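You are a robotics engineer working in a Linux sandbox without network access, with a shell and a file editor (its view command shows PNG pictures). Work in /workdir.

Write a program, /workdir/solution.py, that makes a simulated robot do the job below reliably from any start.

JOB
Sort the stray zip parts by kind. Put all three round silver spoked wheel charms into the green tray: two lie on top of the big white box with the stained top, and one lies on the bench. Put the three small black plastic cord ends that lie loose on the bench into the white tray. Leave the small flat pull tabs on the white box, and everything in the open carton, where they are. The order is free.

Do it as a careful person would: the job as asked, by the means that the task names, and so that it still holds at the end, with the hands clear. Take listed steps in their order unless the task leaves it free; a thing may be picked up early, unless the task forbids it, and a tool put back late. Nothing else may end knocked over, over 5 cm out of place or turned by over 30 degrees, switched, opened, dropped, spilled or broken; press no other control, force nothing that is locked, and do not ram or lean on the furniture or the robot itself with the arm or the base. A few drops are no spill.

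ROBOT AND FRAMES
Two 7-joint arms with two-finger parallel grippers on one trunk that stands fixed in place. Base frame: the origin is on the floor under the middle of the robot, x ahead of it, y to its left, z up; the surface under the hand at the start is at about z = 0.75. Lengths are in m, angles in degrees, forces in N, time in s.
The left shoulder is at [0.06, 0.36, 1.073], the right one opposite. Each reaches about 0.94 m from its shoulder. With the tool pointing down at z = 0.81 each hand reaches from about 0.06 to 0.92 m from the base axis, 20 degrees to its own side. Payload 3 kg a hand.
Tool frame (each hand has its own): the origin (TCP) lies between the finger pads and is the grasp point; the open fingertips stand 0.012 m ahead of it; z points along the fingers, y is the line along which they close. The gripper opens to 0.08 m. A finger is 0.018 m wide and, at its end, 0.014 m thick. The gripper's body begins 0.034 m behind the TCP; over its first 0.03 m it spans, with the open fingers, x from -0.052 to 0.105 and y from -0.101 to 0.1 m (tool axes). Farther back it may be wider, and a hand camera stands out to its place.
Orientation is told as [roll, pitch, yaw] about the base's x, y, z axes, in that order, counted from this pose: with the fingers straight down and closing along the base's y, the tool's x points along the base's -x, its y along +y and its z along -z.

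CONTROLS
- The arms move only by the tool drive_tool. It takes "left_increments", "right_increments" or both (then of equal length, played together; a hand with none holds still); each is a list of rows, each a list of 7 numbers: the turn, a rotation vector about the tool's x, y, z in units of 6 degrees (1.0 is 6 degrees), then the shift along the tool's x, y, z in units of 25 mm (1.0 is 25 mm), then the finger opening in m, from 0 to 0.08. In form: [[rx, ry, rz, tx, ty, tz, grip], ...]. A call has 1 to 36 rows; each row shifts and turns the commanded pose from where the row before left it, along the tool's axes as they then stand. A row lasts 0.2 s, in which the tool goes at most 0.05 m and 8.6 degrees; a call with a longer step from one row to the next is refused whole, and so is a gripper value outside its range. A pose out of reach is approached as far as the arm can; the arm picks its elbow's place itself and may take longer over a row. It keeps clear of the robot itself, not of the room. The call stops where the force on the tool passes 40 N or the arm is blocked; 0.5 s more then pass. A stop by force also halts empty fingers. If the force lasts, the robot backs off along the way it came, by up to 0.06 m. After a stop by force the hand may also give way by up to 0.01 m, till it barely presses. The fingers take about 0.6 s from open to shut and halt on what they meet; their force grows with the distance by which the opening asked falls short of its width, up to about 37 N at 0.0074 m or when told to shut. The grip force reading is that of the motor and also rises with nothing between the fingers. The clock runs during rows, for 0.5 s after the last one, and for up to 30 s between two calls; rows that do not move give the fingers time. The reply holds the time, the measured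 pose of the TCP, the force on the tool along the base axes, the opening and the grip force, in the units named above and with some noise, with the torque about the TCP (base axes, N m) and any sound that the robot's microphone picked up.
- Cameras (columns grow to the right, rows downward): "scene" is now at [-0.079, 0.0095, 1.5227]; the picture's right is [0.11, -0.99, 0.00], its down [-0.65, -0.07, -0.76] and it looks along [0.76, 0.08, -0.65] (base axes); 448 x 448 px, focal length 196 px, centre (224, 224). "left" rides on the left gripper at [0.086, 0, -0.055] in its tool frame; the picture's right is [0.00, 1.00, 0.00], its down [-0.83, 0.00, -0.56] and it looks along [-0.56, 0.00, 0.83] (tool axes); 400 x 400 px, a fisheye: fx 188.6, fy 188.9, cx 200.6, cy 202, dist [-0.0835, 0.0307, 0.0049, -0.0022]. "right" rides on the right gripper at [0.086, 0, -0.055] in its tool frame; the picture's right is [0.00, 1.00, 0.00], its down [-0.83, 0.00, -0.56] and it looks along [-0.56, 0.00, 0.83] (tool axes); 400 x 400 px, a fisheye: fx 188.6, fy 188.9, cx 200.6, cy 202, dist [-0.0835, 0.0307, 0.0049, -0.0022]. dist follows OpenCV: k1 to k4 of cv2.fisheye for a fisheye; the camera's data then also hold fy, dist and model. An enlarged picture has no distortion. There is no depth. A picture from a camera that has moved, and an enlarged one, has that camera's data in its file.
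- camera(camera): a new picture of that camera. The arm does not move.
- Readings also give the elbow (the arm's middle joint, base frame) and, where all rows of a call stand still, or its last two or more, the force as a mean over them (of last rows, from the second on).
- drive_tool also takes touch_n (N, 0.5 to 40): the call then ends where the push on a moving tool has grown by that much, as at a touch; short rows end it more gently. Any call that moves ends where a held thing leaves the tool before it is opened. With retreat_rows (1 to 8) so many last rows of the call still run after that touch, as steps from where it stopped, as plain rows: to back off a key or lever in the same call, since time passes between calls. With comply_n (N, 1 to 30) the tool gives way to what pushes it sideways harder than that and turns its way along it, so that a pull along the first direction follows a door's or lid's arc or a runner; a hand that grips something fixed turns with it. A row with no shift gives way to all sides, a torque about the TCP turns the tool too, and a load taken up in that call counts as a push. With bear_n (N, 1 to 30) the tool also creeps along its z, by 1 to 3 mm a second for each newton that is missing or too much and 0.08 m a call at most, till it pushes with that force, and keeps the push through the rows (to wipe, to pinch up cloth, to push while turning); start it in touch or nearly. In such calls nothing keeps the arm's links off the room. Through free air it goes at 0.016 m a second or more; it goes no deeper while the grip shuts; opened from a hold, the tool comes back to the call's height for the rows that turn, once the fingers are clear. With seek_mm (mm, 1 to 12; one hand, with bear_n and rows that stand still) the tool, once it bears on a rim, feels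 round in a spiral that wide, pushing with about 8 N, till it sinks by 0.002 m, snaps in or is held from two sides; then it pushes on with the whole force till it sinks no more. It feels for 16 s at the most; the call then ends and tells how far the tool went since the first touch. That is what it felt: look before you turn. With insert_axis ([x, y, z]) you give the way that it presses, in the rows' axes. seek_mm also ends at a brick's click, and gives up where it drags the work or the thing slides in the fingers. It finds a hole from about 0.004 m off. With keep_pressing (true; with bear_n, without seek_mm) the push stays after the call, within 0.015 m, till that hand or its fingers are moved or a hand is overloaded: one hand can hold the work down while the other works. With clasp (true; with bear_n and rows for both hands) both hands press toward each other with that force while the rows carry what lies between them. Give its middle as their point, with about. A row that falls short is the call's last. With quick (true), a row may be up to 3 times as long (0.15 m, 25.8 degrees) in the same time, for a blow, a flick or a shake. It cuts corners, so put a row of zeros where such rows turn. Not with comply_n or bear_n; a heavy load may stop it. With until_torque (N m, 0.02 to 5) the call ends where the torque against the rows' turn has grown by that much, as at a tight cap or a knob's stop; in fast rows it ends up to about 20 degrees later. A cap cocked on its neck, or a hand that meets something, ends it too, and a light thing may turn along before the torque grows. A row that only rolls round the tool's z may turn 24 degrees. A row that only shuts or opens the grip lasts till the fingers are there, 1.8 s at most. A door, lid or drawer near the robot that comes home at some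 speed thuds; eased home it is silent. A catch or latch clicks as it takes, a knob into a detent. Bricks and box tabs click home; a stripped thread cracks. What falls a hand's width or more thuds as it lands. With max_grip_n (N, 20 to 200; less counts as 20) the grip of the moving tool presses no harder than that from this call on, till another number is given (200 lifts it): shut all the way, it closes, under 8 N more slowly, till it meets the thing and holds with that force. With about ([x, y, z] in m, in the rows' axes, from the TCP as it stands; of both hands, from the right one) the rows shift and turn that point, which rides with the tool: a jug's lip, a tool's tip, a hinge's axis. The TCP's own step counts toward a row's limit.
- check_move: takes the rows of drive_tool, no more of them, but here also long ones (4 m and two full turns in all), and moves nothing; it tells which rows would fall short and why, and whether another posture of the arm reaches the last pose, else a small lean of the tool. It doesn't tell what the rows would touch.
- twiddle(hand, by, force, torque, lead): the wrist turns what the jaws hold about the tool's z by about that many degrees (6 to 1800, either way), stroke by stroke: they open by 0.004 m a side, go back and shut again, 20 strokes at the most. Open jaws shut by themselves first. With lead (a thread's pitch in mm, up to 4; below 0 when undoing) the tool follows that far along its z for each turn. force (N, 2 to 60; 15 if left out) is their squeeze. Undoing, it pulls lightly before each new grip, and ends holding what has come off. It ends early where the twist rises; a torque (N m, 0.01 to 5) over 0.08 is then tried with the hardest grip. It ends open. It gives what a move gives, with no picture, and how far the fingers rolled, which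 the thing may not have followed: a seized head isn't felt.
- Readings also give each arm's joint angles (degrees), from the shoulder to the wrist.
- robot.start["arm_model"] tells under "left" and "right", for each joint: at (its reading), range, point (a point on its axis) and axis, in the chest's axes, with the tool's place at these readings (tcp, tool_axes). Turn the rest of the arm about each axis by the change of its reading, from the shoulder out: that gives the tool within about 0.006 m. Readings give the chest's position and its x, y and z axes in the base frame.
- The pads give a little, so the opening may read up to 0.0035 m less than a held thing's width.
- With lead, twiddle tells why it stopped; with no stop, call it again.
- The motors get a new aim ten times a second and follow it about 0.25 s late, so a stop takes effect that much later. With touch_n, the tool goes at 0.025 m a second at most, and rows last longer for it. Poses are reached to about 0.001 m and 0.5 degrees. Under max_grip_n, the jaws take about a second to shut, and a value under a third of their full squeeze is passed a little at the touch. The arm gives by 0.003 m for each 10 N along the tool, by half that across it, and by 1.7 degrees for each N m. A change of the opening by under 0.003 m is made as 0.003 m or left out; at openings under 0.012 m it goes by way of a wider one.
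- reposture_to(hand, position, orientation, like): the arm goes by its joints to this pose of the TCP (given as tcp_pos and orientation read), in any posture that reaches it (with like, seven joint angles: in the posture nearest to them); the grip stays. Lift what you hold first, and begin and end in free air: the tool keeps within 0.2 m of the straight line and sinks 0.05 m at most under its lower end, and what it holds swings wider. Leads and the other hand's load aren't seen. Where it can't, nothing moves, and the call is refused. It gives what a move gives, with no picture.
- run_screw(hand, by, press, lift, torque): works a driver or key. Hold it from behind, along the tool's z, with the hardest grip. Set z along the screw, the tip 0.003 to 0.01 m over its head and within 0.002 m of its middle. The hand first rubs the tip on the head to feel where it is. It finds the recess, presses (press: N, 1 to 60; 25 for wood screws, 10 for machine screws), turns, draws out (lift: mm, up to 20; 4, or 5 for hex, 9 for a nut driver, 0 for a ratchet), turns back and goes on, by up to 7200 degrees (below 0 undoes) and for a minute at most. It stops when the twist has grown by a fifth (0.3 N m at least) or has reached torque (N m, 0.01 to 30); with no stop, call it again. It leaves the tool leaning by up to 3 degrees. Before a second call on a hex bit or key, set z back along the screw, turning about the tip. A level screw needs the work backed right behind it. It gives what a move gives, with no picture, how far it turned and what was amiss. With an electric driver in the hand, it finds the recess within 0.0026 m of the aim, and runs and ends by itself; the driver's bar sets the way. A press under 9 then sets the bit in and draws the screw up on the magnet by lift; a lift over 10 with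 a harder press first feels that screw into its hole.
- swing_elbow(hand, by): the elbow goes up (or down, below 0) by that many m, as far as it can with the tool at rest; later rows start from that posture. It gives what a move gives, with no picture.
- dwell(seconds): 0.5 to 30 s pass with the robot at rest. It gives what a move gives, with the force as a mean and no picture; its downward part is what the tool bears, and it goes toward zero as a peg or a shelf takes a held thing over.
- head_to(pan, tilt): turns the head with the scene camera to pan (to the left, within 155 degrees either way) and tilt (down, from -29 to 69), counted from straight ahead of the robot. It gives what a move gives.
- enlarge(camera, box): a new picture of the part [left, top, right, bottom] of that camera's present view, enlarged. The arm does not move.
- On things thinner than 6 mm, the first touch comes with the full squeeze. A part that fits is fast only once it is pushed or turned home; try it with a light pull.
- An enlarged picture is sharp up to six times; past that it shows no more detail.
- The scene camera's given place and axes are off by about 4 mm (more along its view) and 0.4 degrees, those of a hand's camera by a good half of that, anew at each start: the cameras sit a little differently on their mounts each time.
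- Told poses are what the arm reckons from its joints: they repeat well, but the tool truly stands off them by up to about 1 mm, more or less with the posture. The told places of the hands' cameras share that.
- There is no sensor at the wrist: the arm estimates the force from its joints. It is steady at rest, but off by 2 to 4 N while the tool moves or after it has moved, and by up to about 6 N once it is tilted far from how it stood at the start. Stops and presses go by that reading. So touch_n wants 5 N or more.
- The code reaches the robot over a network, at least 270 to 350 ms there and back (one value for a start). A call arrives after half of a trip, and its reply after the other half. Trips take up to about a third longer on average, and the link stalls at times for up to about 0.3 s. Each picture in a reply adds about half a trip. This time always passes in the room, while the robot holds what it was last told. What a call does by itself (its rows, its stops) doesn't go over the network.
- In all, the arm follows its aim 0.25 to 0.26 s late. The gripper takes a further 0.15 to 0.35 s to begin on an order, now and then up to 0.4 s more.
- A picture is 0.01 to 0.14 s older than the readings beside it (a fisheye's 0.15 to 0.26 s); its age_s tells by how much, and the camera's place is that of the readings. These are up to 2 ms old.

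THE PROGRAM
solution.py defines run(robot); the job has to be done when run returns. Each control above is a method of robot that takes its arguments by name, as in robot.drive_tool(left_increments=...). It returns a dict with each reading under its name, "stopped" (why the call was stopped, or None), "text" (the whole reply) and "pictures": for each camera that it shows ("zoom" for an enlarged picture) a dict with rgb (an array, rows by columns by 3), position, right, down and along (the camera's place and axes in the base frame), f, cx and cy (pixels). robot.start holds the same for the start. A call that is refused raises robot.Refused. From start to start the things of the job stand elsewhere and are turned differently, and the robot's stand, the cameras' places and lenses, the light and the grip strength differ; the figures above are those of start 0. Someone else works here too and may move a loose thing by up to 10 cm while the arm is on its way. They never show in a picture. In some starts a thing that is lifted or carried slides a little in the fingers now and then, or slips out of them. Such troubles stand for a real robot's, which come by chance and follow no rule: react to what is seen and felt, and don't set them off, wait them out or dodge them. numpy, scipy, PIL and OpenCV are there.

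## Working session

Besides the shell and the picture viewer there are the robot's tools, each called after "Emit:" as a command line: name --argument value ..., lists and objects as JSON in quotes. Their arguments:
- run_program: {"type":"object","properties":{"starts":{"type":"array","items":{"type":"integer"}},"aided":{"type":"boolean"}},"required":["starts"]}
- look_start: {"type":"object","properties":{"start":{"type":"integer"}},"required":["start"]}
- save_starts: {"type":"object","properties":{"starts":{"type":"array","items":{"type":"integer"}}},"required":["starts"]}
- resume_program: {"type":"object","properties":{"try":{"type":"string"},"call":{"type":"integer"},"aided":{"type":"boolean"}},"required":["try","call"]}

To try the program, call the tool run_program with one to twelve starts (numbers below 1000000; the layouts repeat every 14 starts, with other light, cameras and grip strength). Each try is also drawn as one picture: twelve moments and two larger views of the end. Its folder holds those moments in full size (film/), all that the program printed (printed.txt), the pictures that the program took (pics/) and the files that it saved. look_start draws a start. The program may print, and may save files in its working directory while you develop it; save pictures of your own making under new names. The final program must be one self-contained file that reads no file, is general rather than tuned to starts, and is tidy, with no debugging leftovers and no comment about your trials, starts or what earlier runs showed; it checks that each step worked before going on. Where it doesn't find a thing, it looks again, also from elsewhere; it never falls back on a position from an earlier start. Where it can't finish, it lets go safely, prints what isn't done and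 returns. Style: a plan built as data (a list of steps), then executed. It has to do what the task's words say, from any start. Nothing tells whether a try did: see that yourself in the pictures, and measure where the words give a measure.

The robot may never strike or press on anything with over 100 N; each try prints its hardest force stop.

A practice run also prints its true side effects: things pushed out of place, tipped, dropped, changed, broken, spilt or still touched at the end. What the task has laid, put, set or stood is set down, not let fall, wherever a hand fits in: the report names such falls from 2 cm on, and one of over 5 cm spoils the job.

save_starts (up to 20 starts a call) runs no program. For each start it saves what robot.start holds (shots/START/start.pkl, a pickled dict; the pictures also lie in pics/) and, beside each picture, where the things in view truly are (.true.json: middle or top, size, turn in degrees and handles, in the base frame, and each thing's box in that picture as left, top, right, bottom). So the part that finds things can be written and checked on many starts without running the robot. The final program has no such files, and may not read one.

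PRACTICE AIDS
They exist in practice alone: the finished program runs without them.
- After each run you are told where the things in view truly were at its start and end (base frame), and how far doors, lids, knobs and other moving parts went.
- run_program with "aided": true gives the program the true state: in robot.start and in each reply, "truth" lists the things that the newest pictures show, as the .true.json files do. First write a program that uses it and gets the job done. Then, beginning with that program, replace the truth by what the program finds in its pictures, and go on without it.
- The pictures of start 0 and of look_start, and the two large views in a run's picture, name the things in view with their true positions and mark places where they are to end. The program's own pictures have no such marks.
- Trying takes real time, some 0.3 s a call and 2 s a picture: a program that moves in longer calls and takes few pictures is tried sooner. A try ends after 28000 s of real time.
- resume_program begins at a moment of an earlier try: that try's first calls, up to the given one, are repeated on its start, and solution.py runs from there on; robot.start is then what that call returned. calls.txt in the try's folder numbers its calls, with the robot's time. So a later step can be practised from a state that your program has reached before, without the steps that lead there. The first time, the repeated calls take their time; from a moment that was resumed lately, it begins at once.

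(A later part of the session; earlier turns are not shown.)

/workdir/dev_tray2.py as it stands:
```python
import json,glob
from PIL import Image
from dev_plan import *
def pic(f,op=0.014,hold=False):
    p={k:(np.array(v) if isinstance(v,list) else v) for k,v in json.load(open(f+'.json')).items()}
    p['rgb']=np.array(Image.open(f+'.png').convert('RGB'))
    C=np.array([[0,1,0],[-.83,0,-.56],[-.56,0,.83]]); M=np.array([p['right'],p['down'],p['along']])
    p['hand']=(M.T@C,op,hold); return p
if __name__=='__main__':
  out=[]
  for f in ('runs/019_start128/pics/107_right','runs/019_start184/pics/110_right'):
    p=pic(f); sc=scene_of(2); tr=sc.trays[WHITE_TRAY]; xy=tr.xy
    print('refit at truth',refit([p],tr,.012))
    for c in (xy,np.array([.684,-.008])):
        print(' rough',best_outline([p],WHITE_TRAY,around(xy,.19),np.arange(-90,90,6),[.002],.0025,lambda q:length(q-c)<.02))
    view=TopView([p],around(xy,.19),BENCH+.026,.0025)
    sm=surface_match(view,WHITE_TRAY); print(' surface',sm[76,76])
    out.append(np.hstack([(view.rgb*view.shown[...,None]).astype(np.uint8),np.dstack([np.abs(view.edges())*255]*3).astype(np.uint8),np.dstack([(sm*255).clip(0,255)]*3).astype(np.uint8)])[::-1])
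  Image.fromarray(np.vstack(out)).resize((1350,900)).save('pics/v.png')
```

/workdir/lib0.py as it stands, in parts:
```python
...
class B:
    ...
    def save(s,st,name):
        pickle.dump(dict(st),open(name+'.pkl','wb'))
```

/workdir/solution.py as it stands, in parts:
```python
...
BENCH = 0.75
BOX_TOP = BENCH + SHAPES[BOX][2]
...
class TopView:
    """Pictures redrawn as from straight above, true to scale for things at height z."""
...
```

Emit:
run_program --starts '[140,141,145,147,148,135,136,151,138,139]'

```text
start 140: the program ran to its end; ended at 321 s after 133 calls; force stops 0; side effects: none; picture: runs/022_start140/film.png
truly, at the start (base frame, m): wheel charm middle [0.835, -0.05, 0.842], turned -122.0 degrees; green sorting tray middle [0.495, 0.142, 0.763], turned -135.0 degrees; wheel charm middle [0.899, 0.001, 0.842], turned 89.0 degrees; wheel charm middle [0.52, 0.259, 0.752], turned 36.0 degrees; cord end middle [0.602, 0.198, 0.755], turned -153.0 degrees; white sorting tray middle [0.515, -0.223, 0.763], turned 151.0 degrees; cord end middle [0.609, -0.048, 0.755], turned 15.0 degrees; cord end middle [0.631, -0.005, 0.755], turned 156.0 degrees; roll of small bags middle [0.723, 0.297, 0.773], turned 4.0 degrees; roll of small bags middle [0.72, 0.332, 0.773], turned 4.0 degrees; roll of small bags middle [0.725, 0.263, 0.773], turned 4.0 degrees; roll of small bags middle [0.726, 0.246, 0.773], turned 4.0 degrees; roll of small bags middle [0.716, 0.323, 0.761], turned 4.0 degrees; roll of small bags middle [0.72, 0.306, 0.761], turned 4.0 degrees; roll of small bags middle [0.723, 0.289, 0.761], turned 4.0 degrees; roll of small bags middle [0.722, 0.272, 0.761], turned 4.0 degrees
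truly, at the end (base frame, m): wheel charm middle [0.518, 0.162, 0.756], turned -80.0 degrees; green sorting tray middle [0.495, 0.142, 0.763], turned -135.0 degrees; wheel charm middle [0.482, 0.155, 0.756], turned 28.0 degrees; wheel charm middle [0.474, 0.121, 0.756], turned 58.0 degrees; cord end middle [0.543, -0.238, 0.759], turned 166.0 degrees; white sorting tray middle [0.515, -0.223, 0.763], turned 151.0 degrees; cord end middle [0.49, -0.21, 0.759], turned -14.0 degrees; cord end middle [0.522, -0.21, 0.759], turned -134.0 degrees
pick_up: wheel charm, left hand
put_in_tray: wheel charm, left hand
pick_up: wheel charm, right hand
put_in_tray: wheel charm, right hand
pick_up: wheel charm, right hand
put_in_tray: wheel charm, right hand
pick_up: cord end, left hand
put_in_tray: cord end, left hand
pick_up: cord end, left hand
put_in_tray: cord end, left hand
pick_up: cord end, right hand
put_in_tray: cord end, right hand
done: the charms are in the green tray and the cord ends in the white tray

start 141: the program ran to its end; ended at 323 s after 134 calls; force stops 0; side effects: none; picture: runs/022_start141/film.png
truly, at the start (base frame, m): green sorting tray middle [0.503, 0.21, 0.763], turned 4.0 degrees; wheel charm middle [0.892, -0.026, 0.842], turned 28.0 degrees; wheel charm middle [0.607, 0.255, 0.752], turned 89.0 degrees; cord end middle [0.64, -0.082, 0.755], turned -141.0 degrees; white sorting tray middle [0.56, -0.22, 0.763], turned -45.0 degrees; cord end middle [0.532, 0.03, 0.755], turned -69.0 degrees; cord end middle [0.61, 0.107, 0.755], turned -138.0 degrees; roll of small bags middle [0.72, 0.332, 0.773], turned 4.0 degrees; roll of small bags middle [0.723, 0.297, 0.773], turned 4.0 degrees; roll of small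 bags middle [0.714, 0.34, 0.761], turned 4.0 degrees; roll of small bags middle [0.716, 0.357, 0.761], turned 4.0 degrees; roll of small bags middle [0.717, 0.374, 0.761], turned 4.0 degrees; roll of small bags middle [0.716, 0.323, 0.761], turned 4.0 degrees; clear box lid middle [0.73, 0.471, 0.787], turned to 184.0 degrees (shut 0.0, open 184.0); roll of small bags middle [0.72, 0.306, 0.761], turned 4.0 degrees; roll of small bags middle [0.725, 0.263, 0.773], turned 4.0 degrees
truly, at the end (base frame, m): wheel charm middle [0.504, 0.195, 0.756], turned -120.0 degrees; green sorting tray middle [0.503, 0.21, 0.763], turned 4.0 degrees; wheel charm middle [0.472, 0.206, 0.756], turned 14.0 degrees; wheel charm middle [0.534, 0.211, 0.756], turned 92.0 degrees; cord end middle [0.574, -0.209, 0.759], turned -135.0 degrees; white sorting tray middle [0.56, -0.22, 0.763], turned -45.0 degrees; cord end middle [0.538, -0.199, 0.759], turned -60.0 degrees; cord end middle [0.581, -0.242, 0.759], turned -59.0 degrees
truly, parts that move: clear box lid turns from 0 (shut) to 184 (open) degrees: 184 at the start, 184 to 184 on the way, 184 at the end
pick_up: wheel charm, left hand
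put_in_tray: wheel charm, left hand
pick_up: wheel charm, right hand
put_in_tray: wheel charm, right hand
pick_up: wheel charm, left hand
put_in_tray: wheel charm, left hand
pick_up: cord end, left hand
put_in_tray: cord end, left hand
pick_up: cord end, left hand
put_in_tray: cord end, left hand
pick_up: cord end, right hand
put_in_tray: cord end, right hand
done: the charms are in the green tray and the cord ends in the white tray

start 145: the program ran to its end; ended at 329 s after 133 calls; force stops 0; side effects: none; picture: runs/022_start145/film.png
truly, at the start (base frame, m): wheel charm middle [0.783, 0.033, 0.842], turned -6.0 degrees; green sorting tray middle [0.565, 0.218, 0.763], turned -103.0 degrees; wheel charm middle [0.779, -0.045, 0.842], turned -122.0 degrees; wheel charm middle [0.651, -0.075, 0.752], turned 137.0 degrees; cord end middle [0.574, 0.082, 0.755], turned 75.0 degrees; white sorting tray middle [0.606, -0.22, 0.763], turned -125.0 degrees; cord end middle [0.641, -0.042, 0.755], turned -26.0 degrees; cord end middle [0.623, 0.009, 0.755], turned 80.0 degrees; roll of small bags middle [0.723, 0.297, 0.773], turned 4.0 degrees; roll of small bags middle [0.72, 0.332, 0.773], turned 4.0 degrees; roll of small bags middle [0.725, 0.263, 0.773], turned 4.0 degrees; roll of small bags middle [0.726, 0.246, 0.773], turned 4.0 degrees; roll of small bags middle [0.716, 0.323, 0.761], turned 4.0 degrees; roll of small bags middle [0.72, 0.306, 0.761], turned 4.0 degrees; roll of small bags middle [0.714, 0.34, 0.761], turned 4.0 degrees; roll of small bags middle [0.723, 0.289, 0.761], turned 4.0 degrees
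truly, at the end (base frame, m): wheel charm middle [0.575, 0.251, 0.759], turned -105.0 degrees; green sorting tray middle [0.565, 0.218, 0.763], turned -103.0 degrees; wheel charm middle [0.57, 0.233, 0.756], turned -89.0 degrees; wheel charm middle [0.559, 0.187, 0.756], turned 76.0 degrees; cord end middle [0.588, -0.244, 0.759], turned 40.0 degrees; white sorting tray middle [0.606, -0.22, 0.763], turned -125.0 degrees; cord end middle [0.622, -0.23, 0.759], turned -20.0 degrees; cord end middle [0.618, -0.19, 0.759], turned 25.0 degrees
pick_up: wheel charm, left hand
put_in_tray: wheel charm, left hand
pick_up: wheel charm, right hand
put_in_tray: wheel charm, right hand
pick_up: wheel charm, left hand
put_in_tray: wheel charm, left hand
pick_up: cord end, right hand
put_in_tray: cord end, right hand
pick_up: cord end, right hand
put_in_tray: cord end, right hand
pick_up: cord end, left hand
put_in_tray: cord end, left hand
done: the charms are in the green tray and the cord ends in the white tray

start 147: the program ran to its end; ended at 326 s after 134 calls; force stops 0; side effects: none; picture: runs/022_start147/film.png
truly, at the start (base frame, m): green sorting tray middle [0.533, 0.27, 0.763], turned -98.0 degrees; wheel charm middle [0.778, 0.059, 0.842], turned -78.0 degrees; wheel charm middle [0.62, -0.087, 0.752], turned 45.0 degrees; cord end middle [0.612, -0.237, 0.755], turned -45.0 degrees; white sorting tray middle [0.516, -0.043, 0.763], turned 74.0 degrees; cord end middle [0.654, -0.001, 0.755], turned 124.0 degrees; cord end middle [0.6, 0.124, 0.755], turned 26.0 degrees; zip pull tab middle [0.841, -0.168, 0.841], turned -20.0 degrees; white counting box middle [0.871, -0.048, 0.795], turned -93.0 degrees; teardrop zip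 puller middle [0.851, -0.324, 0.764], turned -12.0 degrees; open parts carton middle [0.877, -0.333, 0.822], turned -90.0 degrees; roll of small bags middle [0.726, 0.246, 0.773], turned 4.0 degrees; roll of small bags middle [0.725, 0.264, 0.773], turned 4.0 degrees; roll of small bags middle [0.722, 0.237, 0.761], turned 4.0 degrees; roll of small bags middle [0.723, 0.298, 0.773], turned 4.0 degrees; roll of small bags middle [0.72, 0.255, 0.761], turned 4.0 degrees
truly, at the end (base frame, m): wheel charm middle [0.515, 0.27, 0.756], turned -81.0 degrees; green sorting tray middle [0.533, 0.27, 0.763], turned -98.0 degrees; wheel charm middle [0.537, 0.299, 0.756], turned -177.0 degrees; wheel charm middle [0.528, 0.24, 0.756], turned -20.0 degrees; cord end middle [0.492, 0.043, 0.759], turned 60.0 degrees; white sorting tray middle [0.484, 0.013, 0.763], turned 75.0 degrees; cord end middle [0.502, 0.009, 0.759], turned 150.0 degrees; cord end middle [0.475, -0.017, 0.759], turned -90.0 degrees
pick_up: wheel charm, right hand
put_in_tray: wheel charm, right hand
pick_up: wheel charm, left hand
put_in_tray: wheel charm, left hand
pick_up: wheel charm, right hand
put_in_tray: wheel charm, right hand
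pick_up: cord end, right hand
put_in_tray: cord end, right hand
pick_up: cord end, right hand
put_in_tray: cord end, right hand
pick_up: cord end, left hand
put_in_tray: cord end, left hand
done: the charms are in the green tray and the cord ends in the white tray

start 148: the program ran to its end; ended at 333 s after 137 calls; force stops 0; side effects: none; picture: runs/022_start148/film.png
truly, at the start (base frame, m): green sorting tray middle [0.511, 0.187, 0.763], turned 108.0 degrees; wheel charm middle [0.836, -0.06, 0.842], turned -38.0 degrees; wheel charm middle [0.641, -0.008, 0.752], turned -35.0 degrees; cord end middle [0.606, 0.106, 0.755], turned -41.0 degrees; white sorting tray middle [0.497, -0.174, 0.763], turned -49.0 degrees; cord end middle [0.558, -0.016, 0.755], turned -156.0 degrees; roll of small bags middle [0.725, 0.263, 0.773], turned 4.0 degrees; roll of small bags middle [0.726, 0.246, 0.773], turned 4.0 degrees; roll of small bags middle [0.723, 0.297, 0.773], turned 4.0 degrees; roll of small bags middle [0.72, 0.332, 0.773], turned 4.0 degrees; roll of small bags middle [0.72, 0.254, 0.761], turned 4.0 degrees; roll of small bags middle [0.722, 0.272, 0.761], turned 4.0 degrees; roll of small bags middle [0.722, 0.237, 0.761], turned 4.0 degrees; roll of small bags middle [0.723, 0.289, 0.761], turned 4.0 degrees; roll of small bags middle [0.72, 0.306, 0.761], turned 4.0 degrees; roll of small bags middle [0.716, 0.323, 0.761], turned 4.0 degrees
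truly, at the end (base frame, m): wheel charm middle [0.496, 0.184, 0.756], turned 18.0 degrees; green sorting tray middle [0.513, 0.187, 0.763], turned 108.0 degrees; wheel charm middle [0.503, 0.217, 0.756], turned -125.0 degrees; wheel charm middle [0.523, 0.16, 0.756], turned -57.0 degrees; cord end middle [0.519, -0.195, 0.759], turned -32.0 degrees; white sorting tray middle [0.497, -0.174, 0.763], turned -48.0 degrees; cord end middle [0.491, -0.181, 0.759], turned 117.0 degrees; cord end middle [0.476, -0.15, 0.759], turned 147.0 degrees
pick_up: wheel charm, left hand
put_in_tray: wheel charm, left hand
pick_up: wheel charm, right hand
put_in_tray: wheel charm, right hand
pick_up: wheel charm, left hand
put_in_tray: wheel charm, left hand
pick_up: cord end, left hand
put_in_tray: cord end, left hand
pick_up: cord end, left hand
put_in_tray: cord end, left hand
pick_up: cord end, right hand
put_in_tray: cord end, right hand
done: the charms are in the green tray and the cord ends in the white tray

start 135: the program ran to its end; ended at 345 s after 138 calls; force stops 0; side effects: none; picture: runs/022_start135/film.png
truly, at the start (base frame, m): wheel charm middle [0.785, -0.107, 0.842], turned -30.0 degrees; green sorting tray middle [0.499, 0.164, 0.763], turned 141.0 degrees; wheel charm middle [0.834, -0.031, 0.842], turned -169.0 degrees; wheel charm middle [0.613, -0.157, 0.752], turned 168.0 degrees; cord end middle [0.536, -0.151, 0.755], turned -6.0 degrees; white sorting tray middle [0.57, -0.26, 0.763], turned 161.0 degrees; cord end middle [0.542, 0.065, 0.755], turned -43.0 degrees; roll of small bags middle [0.726, 0.246, 0.773], turned 4.0 degrees; roll of small bags middle [0.725, 0.263, 0.773], turned 4.0 degrees; roll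 of small bags middle [0.722, 0.237, 0.761], turned 4.0 degrees; roll of small bags middle [0.72, 0.254, 0.761], turned 4.0 degrees; roll of small bags middle [0.723, 0.297, 0.773], turned 4.0 degrees; roll of small bags middle [0.722, 0.272, 0.761], turned 4.0 degrees; roll of small bags middle [0.723, 0.289, 0.761], turned 4.0 degrees; flat zip bag middle [0.76, 0.147, 0.75], its own corners [[0.784, 0.158, 0.75], [0.758, 0.173, 0.75], [0.737, 0.137, 0.75], [0.763, 0.122, 0.75]], 100% lying open; roll of small bags middle [0.72, 0.306, 0.761], turned 4.0 degrees
truly, at the end (base frame, m): wheel charm middle [0.475, 0.184, 0.756], turned 12.0 degrees; green sorting tray middle [0.499, 0.164, 0.763], turned 141.0 degrees; wheel charm middle [0.502, 0.164, 0.758], turned -172.0 degrees; wheel charm middle [0.525, 0.143, 0.756], turned 130.0 degrees; cord end middle [0.54, -0.253, 0.759], turned 176.0 degrees; white sorting tray middle [0.57, -0.261, 0.763], turned 161.0 degrees; cord end middle [0.6, -0.27, 0.759], turned -19.0 degrees; cord end middle [0.576, -0.244, 0.759], turned 57.0 degrees
pick_up: wheel charm, left hand
put_in_tray: wheel charm, left hand
pick_up: wheel charm, right hand
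put_in_tray: wheel charm, right hand
pick_up: wheel charm, right hand
put_in_tray: wheel charm, right hand
pick_up: cord end, left hand
put_in_tray: cord end, left hand
pick_up: cord end, right hand
put_in_tray: cord end, right hand
pick_up: cord end, left hand
put_in_tray: cord end, left hand
done: the charms are in the green tray and the cord ends in the white tray

start 136: the program ran to its end; ended at 325 s after 132 calls; force stops 0; side effects: none; picture: runs/022_start136/film.png
truly, at the start (base frame, m): wheel charm middle [0.892, -0.089, 0.842], turned -46.0 degrees; green sorting tray middle [0.533, 0.243, 0.763], turned -53.0 degrees; wheel charm middle [0.819, -0.009, 0.842], turned -7.0 degrees; wheel charm middle [0.499, -0.185, 0.752], turned -19.0 degrees; cord end middle [0.515, -0.02, 0.755], turned -46.0 degrees; white sorting tray middle [0.626, -0.097, 0.763], turned 125.0 degrees; cord end middle [0.622, -0.197, 0.755], turned -36.0 degrees; cord end middle [0.56, 0.015, 0.755], turned -20.0 degrees; roll of small bags middle [0.72, 0.282, 0.773], turned 4.0 degrees; roll of small bags middle [0.723, 0.248, 0.773], turned 4.0 degrees; roll of small bags middle [0.725, 0.214, 0.773], turned 4.0 degrees; roll of small bags middle [0.716, 0.273, 0.761], turned 4.0 degrees; roll of small bags middle [0.726, 0.196, 0.773], turned 4.0 degrees; roll of small bags middle [0.714, 0.29, 0.761], turned 4.0 degrees; roll of small bags middle [0.72, 0.256, 0.761], turned 4.0 degrees; roll of small bags middle [0.716, 0.307, 0.761], turned 4.0 degrees
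truly, at the end (base frame, m): wheel charm middle [0.521, 0.234, 0.758], turned 1.0 degrees; green sorting tray middle [0.533, 0.243, 0.763], turned -53.0 degrees; wheel charm middle [0.551, 0.218, 0.756], turned -88.0 degrees; wheel charm middle [0.515, 0.267, 0.756], turned -90.0 degrees; cord end middle [0.645, -0.123, 0.759], turned -40.0 degrees; white sorting tray middle [0.627, -0.096, 0.763], turned 125.0 degrees; cord end middle [0.641, -0.086, 0.759], turned 20.0 degrees; cord end middle [0.61, -0.073, 0.759], turned -40.0 degrees
truly, parts that move: tape reel turns from 0 (shut) to 360 (open) degrees: -0 at the start, -0 to -0 on the way, -0 at the end
pick_up: wheel charm, left hand
put_in_tray: wheel charm, left hand
pick_up: wheel charm, right hand
put_in_tray: wheel charm, right hand
pick_up: wheel charm, right hand
put_in_tray: wheel charm, right hand
pick_up: cord end, left hand
put_in_tray: cord end, left hand
pick_up: cord end, right hand
put_in_tray: cord end, right hand
pick_up: cord end, right hand
put_in_tray: cord end, right hand
done: the charms are in the green tray and the cord ends in the white tray

start 151: the program ran to its end; ended at 342 s after 141 calls; force stops 0; side effects: none; picture: runs/022_start151/film.png
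truly, at the start (base frame, m): wheel charm middle [0.882, 0.028, 0.842], turned -98.0 degrees; green sorting tray middle [0.558, 0.243, 0.763], turned 75.0 degrees; wheel charm middle [0.882, -0.118, 0.842], turned 158.0 degrees; wheel charm middle [0.621, 0.09, 0.752], turned -136.0 degrees; cord end middle [0.547, 0.064, 0.755], turned 23.0 degrees; white sorting tray middle [0.513, -0.039, 0.763], turned 87.0 degrees; cord end middle [0.642, -0.004, 0.755], turned -62.0 degrees; cord end middle [0.59, -0.12, 0.755], turned -20.0 degrees; roll of small bags middle [0.72, 0.282, 0.773], turned 4.0 degrees; roll of small bags middle [0.723, 0.248, 0.773], turned 4.0 degrees; roll of small bags middle [0.725, 0.214, 0.773], turned 4.0 degrees; roll of small bags middle [0.714, 0.29, 0.761], turned 4.0 degrees; roll of small bags middle [0.716, 0.273, 0.761], turned 4.0 degrees; roll of small bags middle [0.716, 0.307, 0.761], turned 4.0 degrees; roll of small bags middle [0.72, 0.256, 0.761], turned 4.0 degrees; roll of small bags middle [0.717, 0.324, 0.761], turned 4.0 degrees
truly, at the end (base frame, m): wheel charm middle [0.565, 0.273, 0.759], turned -13.0 degrees; green sorting tray middle [0.558, 0.244, 0.763], turned 75.0 degrees; wheel charm middle [0.562, 0.256, 0.756], turned 160.0 degrees; wheel charm middle [0.55, 0.216, 0.756], turned -69.0 degrees; cord end middle [0.511, -0.067, 0.759], turned 72.0 degrees; white sorting tray middle [0.513, -0.039, 0.763], turned 87.0 degrees; cord end middle [0.532, -0.041, 0.759], turned -3.0 degrees; cord end middle [0.515, -0.011, 0.759], turned -78.0 degrees
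truly, parts that move: clear box lid turns from 0 (shut) to 184 (open) degrees: 184 at the start, 184 to 184 on the way, 184 at the end; tape reel turns from 0 (shut) to 360 (open) degrees: -0 at the start, -0 to -0 on the way, -0 at the end
pick_up: wheel charm, left hand
put_in_tray: wheel charm, left hand
pick_up: wheel charm, right hand
put_in_tray: wheel charm, right hand
pick_up: wheel charm, left hand
put_in_tray: wheel charm, left hand
pick_up: cord end, right hand
put_in_tray: cord end, right hand
pick_up: cord end, left hand
put_in_tray: cord end, left hand
pick_up: cord end, left hand
put_in_tray: cord end, left hand
done: the charms are in the green tray and the cord ends in the white tray

start 138: the program ran to its end; ended at 305 s after 132 calls; force stops 0; side effects: none; picture: runs/022_start138/film.png
truly, at the start (base frame, m): green sorting tray middle [0.598, 0.164, 0.763], turned -169.0 degrees; wheel charm middle [0.902, -0.163, 0.842], turned 170.0 degrees; wheel charm middle [0.596, -0.076, 0.752], turned 15.0 degrees; cord end middle [0.684, -0.201, 0.755], turned -4.0 degrees; white sorting tray middle [0.559, -0.299, 0.763], turned 11.0 degrees; cord end middle [0.692, -0.133, 0.755], turned -160.0 degrees; cord end middle [0.57, 0.077, 0.755], turned -110.0 degrees; roll of small bags middle [0.773, 0.247, 0.773], turned 4.0 degrees; roll of small bags middle [0.77, 0.282, 0.773], turned 4.0 degrees; roll of small bags middle [0.775, 0.213, 0.773], turned 4.0 degrees; roll of small bags middle [0.776, 0.196, 0.773], turned 4.0 degrees; roll of small bags middle [0.766, 0.273, 0.761], turned 4.0 degrees; roll of small bags middle [0.77, 0.256, 0.761], turned 4.0 degrees; roll of small bags middle [0.764, 0.29,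 0.761], turned 4.0 degrees; roll of small bags middle [0.772, 0.222, 0.761], turned 4.0 degrees; roll of small bags middle [0.77, 0.204, 0.761], turned 4.0 degrees
truly, at the end (base frame, m): wheel charm middle [0.631, 0.171, 0.756], turned 84.0 degrees; green sorting tray middle [0.599, 0.164, 0.763], turned -169.0 degrees; wheel charm middle [0.6, 0.163, 0.758], turned -179.0 degrees; wheel charm middle [0.567, 0.155, 0.756], turned 22.0 degrees; white sorting tray middle [0.559, -0.299, 0.763], turned 11.0 degrees; cord end middle [0.56, -0.299, 0.759], turned -169.0 degrees; cord end middle [0.589, -0.293, 0.759], turned -154.0 degrees
truly, parts that move: tape reel turns from 0 (shut) to 360 (open) degrees: -0 at the start, -0 to -0 on the way, -0 at the end
pick_up: wheel charm, right hand
put_in_tray: wheel charm, right hand
pick_up: wheel charm, left hand
put_in_tray: wheel charm, left hand
pick_up: wheel charm, right hand
put_in_tray: wheel charm, right hand
pick_up: cord end, right hand
put_in_tray: cord end, right hand
pick_up: cord end, right hand
put_in_tray: cord end, right hand
pick_up: cord end, right hand
put_in_tray: cord end, right hand
done: the charms are in the green tray and the cord ends in the white tray

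start 139: the program ran to its end; ended at 337 s after 136 calls; force stops 0; side effects: none; picture: runs/022_start139/film.png
truly, at the start (base frame, m): wheel charm middle [0.858, 0.011, 0.842], turned -144.0 degrees; green sorting tray middle [0.52, 0.147, 0.763], turned -179.0 degrees; wheel charm middle [0.772, -0.001, 0.842], turned -98.0 degrees; wheel charm middle [0.512, 0.055, 0.752], turned 52.0 degrees; cord end middle [0.621, 0.08, 0.755], turned 54.0 degrees; white sorting tray middle [0.616, -0.121, 0.763], turned -12.0 degrees; cord end middle [0.608, 0.193, 0.755], turned -59.0 degrees; cord end middle [0.57, 0.268, 0.755], turned 108.0 degrees; roll of small bags middle [0.725, 0.263, 0.773], turned 4.0 degrees; roll of small bags middle [0.723, 0.297, 0.773], turned 4.0 degrees; roll of small bags middle [0.726, 0.246, 0.773], turned 4.0 degrees; roll of small bags middle [0.72, 0.332, 0.773], turned 4.0 degrees; roll of small bags middle [0.72, 0.254, 0.761], turned 4.0 degrees; roll of small bags middle [0.722, 0.272, 0.761], turned 4.0 degrees; roll of small bags middle [0.716, 0.323, 0.761], turned 4.0 degrees; roll of small bags middle [0.722, 0.237, 0.761], turned 4.0 degrees
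truly, at the end (base frame, m): wheel charm middle [0.522, 0.146, 0.758], turned -75.0 degrees; green sorting tray middle [0.52, 0.147, 0.763], turned -179.0 degrees; wheel charm middle [0.49, 0.147, 0.756], turned -101.0 degrees; wheel charm middle [0.555, 0.147, 0.756], turned -9.0 degrees; cord end middle [0.621, -0.106, 0.759], turned 63.0 degrees; white sorting tray middle [0.616, -0.122, 0.763], turned -12.0 degrees; cord end middle [0.647, -0.127, 0.759], turned -104.0 degrees; cord end middle [0.587, -0.117, 0.759], turned 76.0 degrees
pick_up: wheel charm, left hand
put_in_tray: wheel charm, left hand
pick_up: wheel charm, right hand
put_in_tray: wheel charm, right hand
pick_up: wheel charm, left hand
put_in_tray: wheel charm, left hand
pick_up: cord end, left hand
put_in_tray: cord end, left hand
pick_up: cord end, right hand
put_in_tray: cord end, right hand
pick_up: cord end, right hand
put_in_tray: cord end, right hand
done: the charms are in the green tray and the cord ends in the white tray
```

```bash
cd /workdir && python - <<'E'
import glob
from dev_tray2 import *
from PIL import ImageDraw
ims=[]
for s in (140,141,145,147,148,135,136,151,138,139):
    d=f'runs/022_start{s}/pics'; f=sorted(glob.glob(d+'/*_scene.png'))[-1]; n=int(f.split('/')[-1][:3])
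    ps=[pic(f'{d}/{n+i:03d}_zoom') for i in range(1,6)]
    for p in ps: del p['hand']
    a=TopView(ps,([.41,-.39],[.70,.39]),BENCH+.01).rgb; b=TopView(ps,([.76,-.39],[1.0,.39]),BOX_TOP).rgb
    im=Image.fromarray(np.hstack([a,b]).transpose(1,0,2)[::-1,::-1].astype(np.uint8)).resize((520,354),Image.LANCZOS); ImageDraw.Draw(im).text((3,3),str(s),fill=(255,0,0)); ims.append(im)
o=Image.new('RGB',(4*520,3*354))
for i,a in enumerate(ims): o.paste(a,(i%4*520,i//4*354))
o.paste(Image.open(sorted(glob.glob('runs/022_start138/pics/*_right.png'))[-1]).convert('RGB').resize((354,354)),(2*520,2*354))
o.save('pics/v.png')
E
md5sum solution.py /tmp/solution_021.py runs/022_start139/solution.py runs/021_start146/solution.py; grep -n -E "open\(|truth|import os|pickle|\.save|imwrite" solution.py
```

```text
c5a24feb6640063ed07485febf900280  solution.py
c5a24feb6640063ed07485febf900280  /tmp/solution_021.py
c5a24feb6640063ed07485febf900280  runs/022_start139/solution.py
c5a24feb6640063ed07485febf900280  runs/021_start146/solution.py
```

View /workdir/pics/v.png

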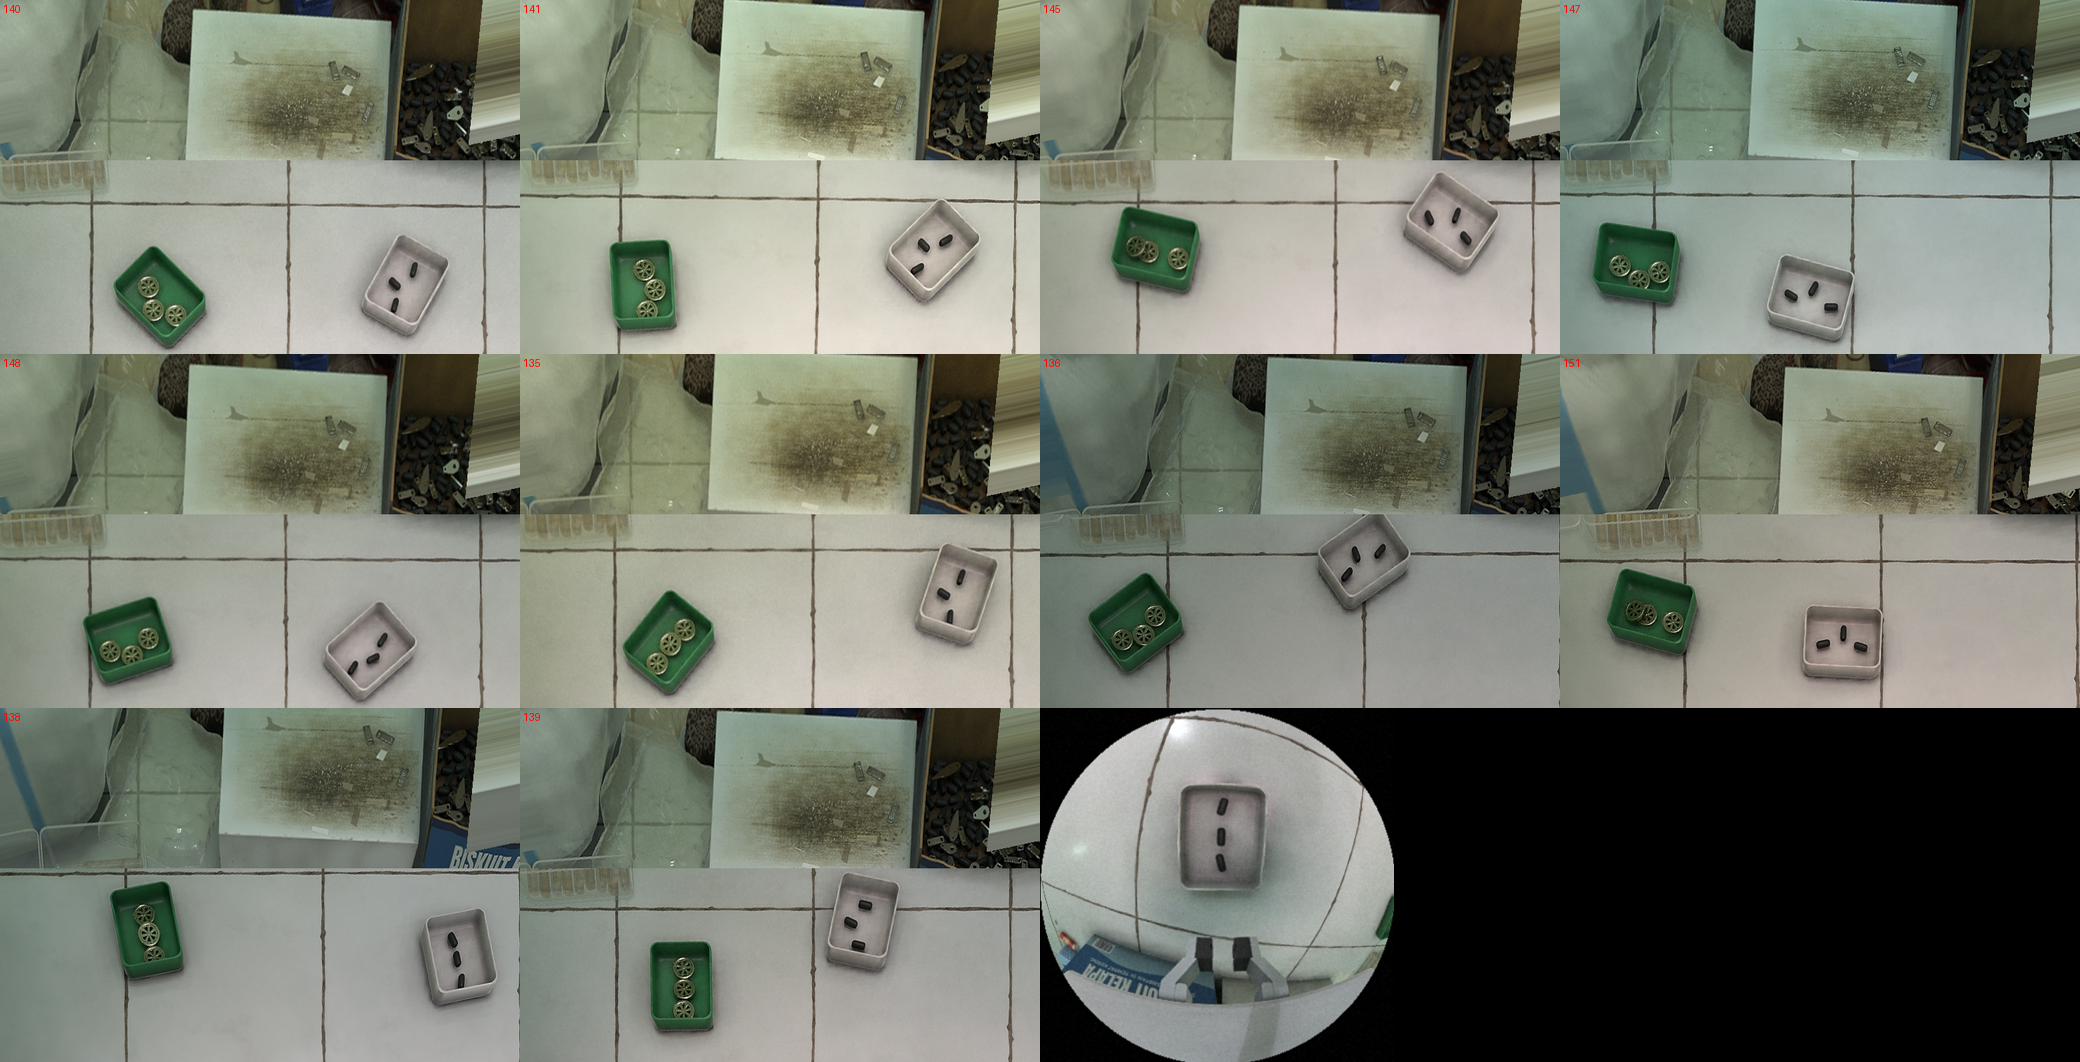

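```bash
cd /workdir && for n in 001 002 003 004 005 006 007 008 009 010 011 012; do d=$(ls -dv runs/${n}_* 2>/dev/null | head -1); [ -n "$d" ] && echo "$n: $(ls -d runs/${n}_* | wc -l) tries, $(wc -l < $d/solution.py) lines, truth:$(grep -c truth $d/solution.py), calls $(wc -l < $d/calls.txt) | $(tail -1 $d/printed.txt | cut -c1-80)"; done; grep -c slipped runs/021_*/printed.txt runs/022_*/printed.txt | grep -v ":0"
```

```text
002: 1 tries, 49 lines, truth:1, calls 15 | {'name': 'cord end', 'centre': [0.921, -0.256, 0.759], 'size': [0.021, 0.009, 0.
003: 1 tries, 52 lines, truth:0, calls 88 | pitch 0 roll 50 grip 0.0 n [0.005 0.765 0.644] h 0.0493 0.0492 finger 0.0184 big
004: 3 tries, 56 lines, truth:2, calls 9 | 
005: 1 tries, 65 lines, truth:0, calls 39 | 42 0.005 wd 0.7217 0.7195 err [-0.002   0.0009 -0.0009] 0.12 [22.4, 84.7, 2.8, 2
006: 2 tries, 82 lines, truth:2, calls 19 | [{'name': 'wheel charm', 'centre': [0.835, -0.05, 0.842], 'size': [0.034, 0.032,
007: 1 tries, 1078 lines, truth:3, calls 11 | KeyError: 'left_orientation'
008: 1 tries, 1078 lines, truth:3, calls 329 | CPU 315.793469787
009: 1 tries, 1114 lines, truth:3, calls 116 |                                                                                 
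010: 2 tries, 1126 lines, truth:3, calls 158 |                                                                                 
011: 11 tries, 1126 lines, truth:3, calls 118 |                                                                                 
012: 12 tries, 1167 lines, truth:3, calls 115 |                                                                                 
runs/021_start143/printed.txt:1
```

```bash
cd /workdir && md5sum solution.py /tmp/solution_021.py && python3 -m py_compile solution.py && echo compiled && wc -l solution.py
```

```text
c5a24feb6640063ed07485febf900280  solution.py
c5a24feb6640063ed07485febf900280  /tmp/solution_021.py
compiled
1195 solution.py
```

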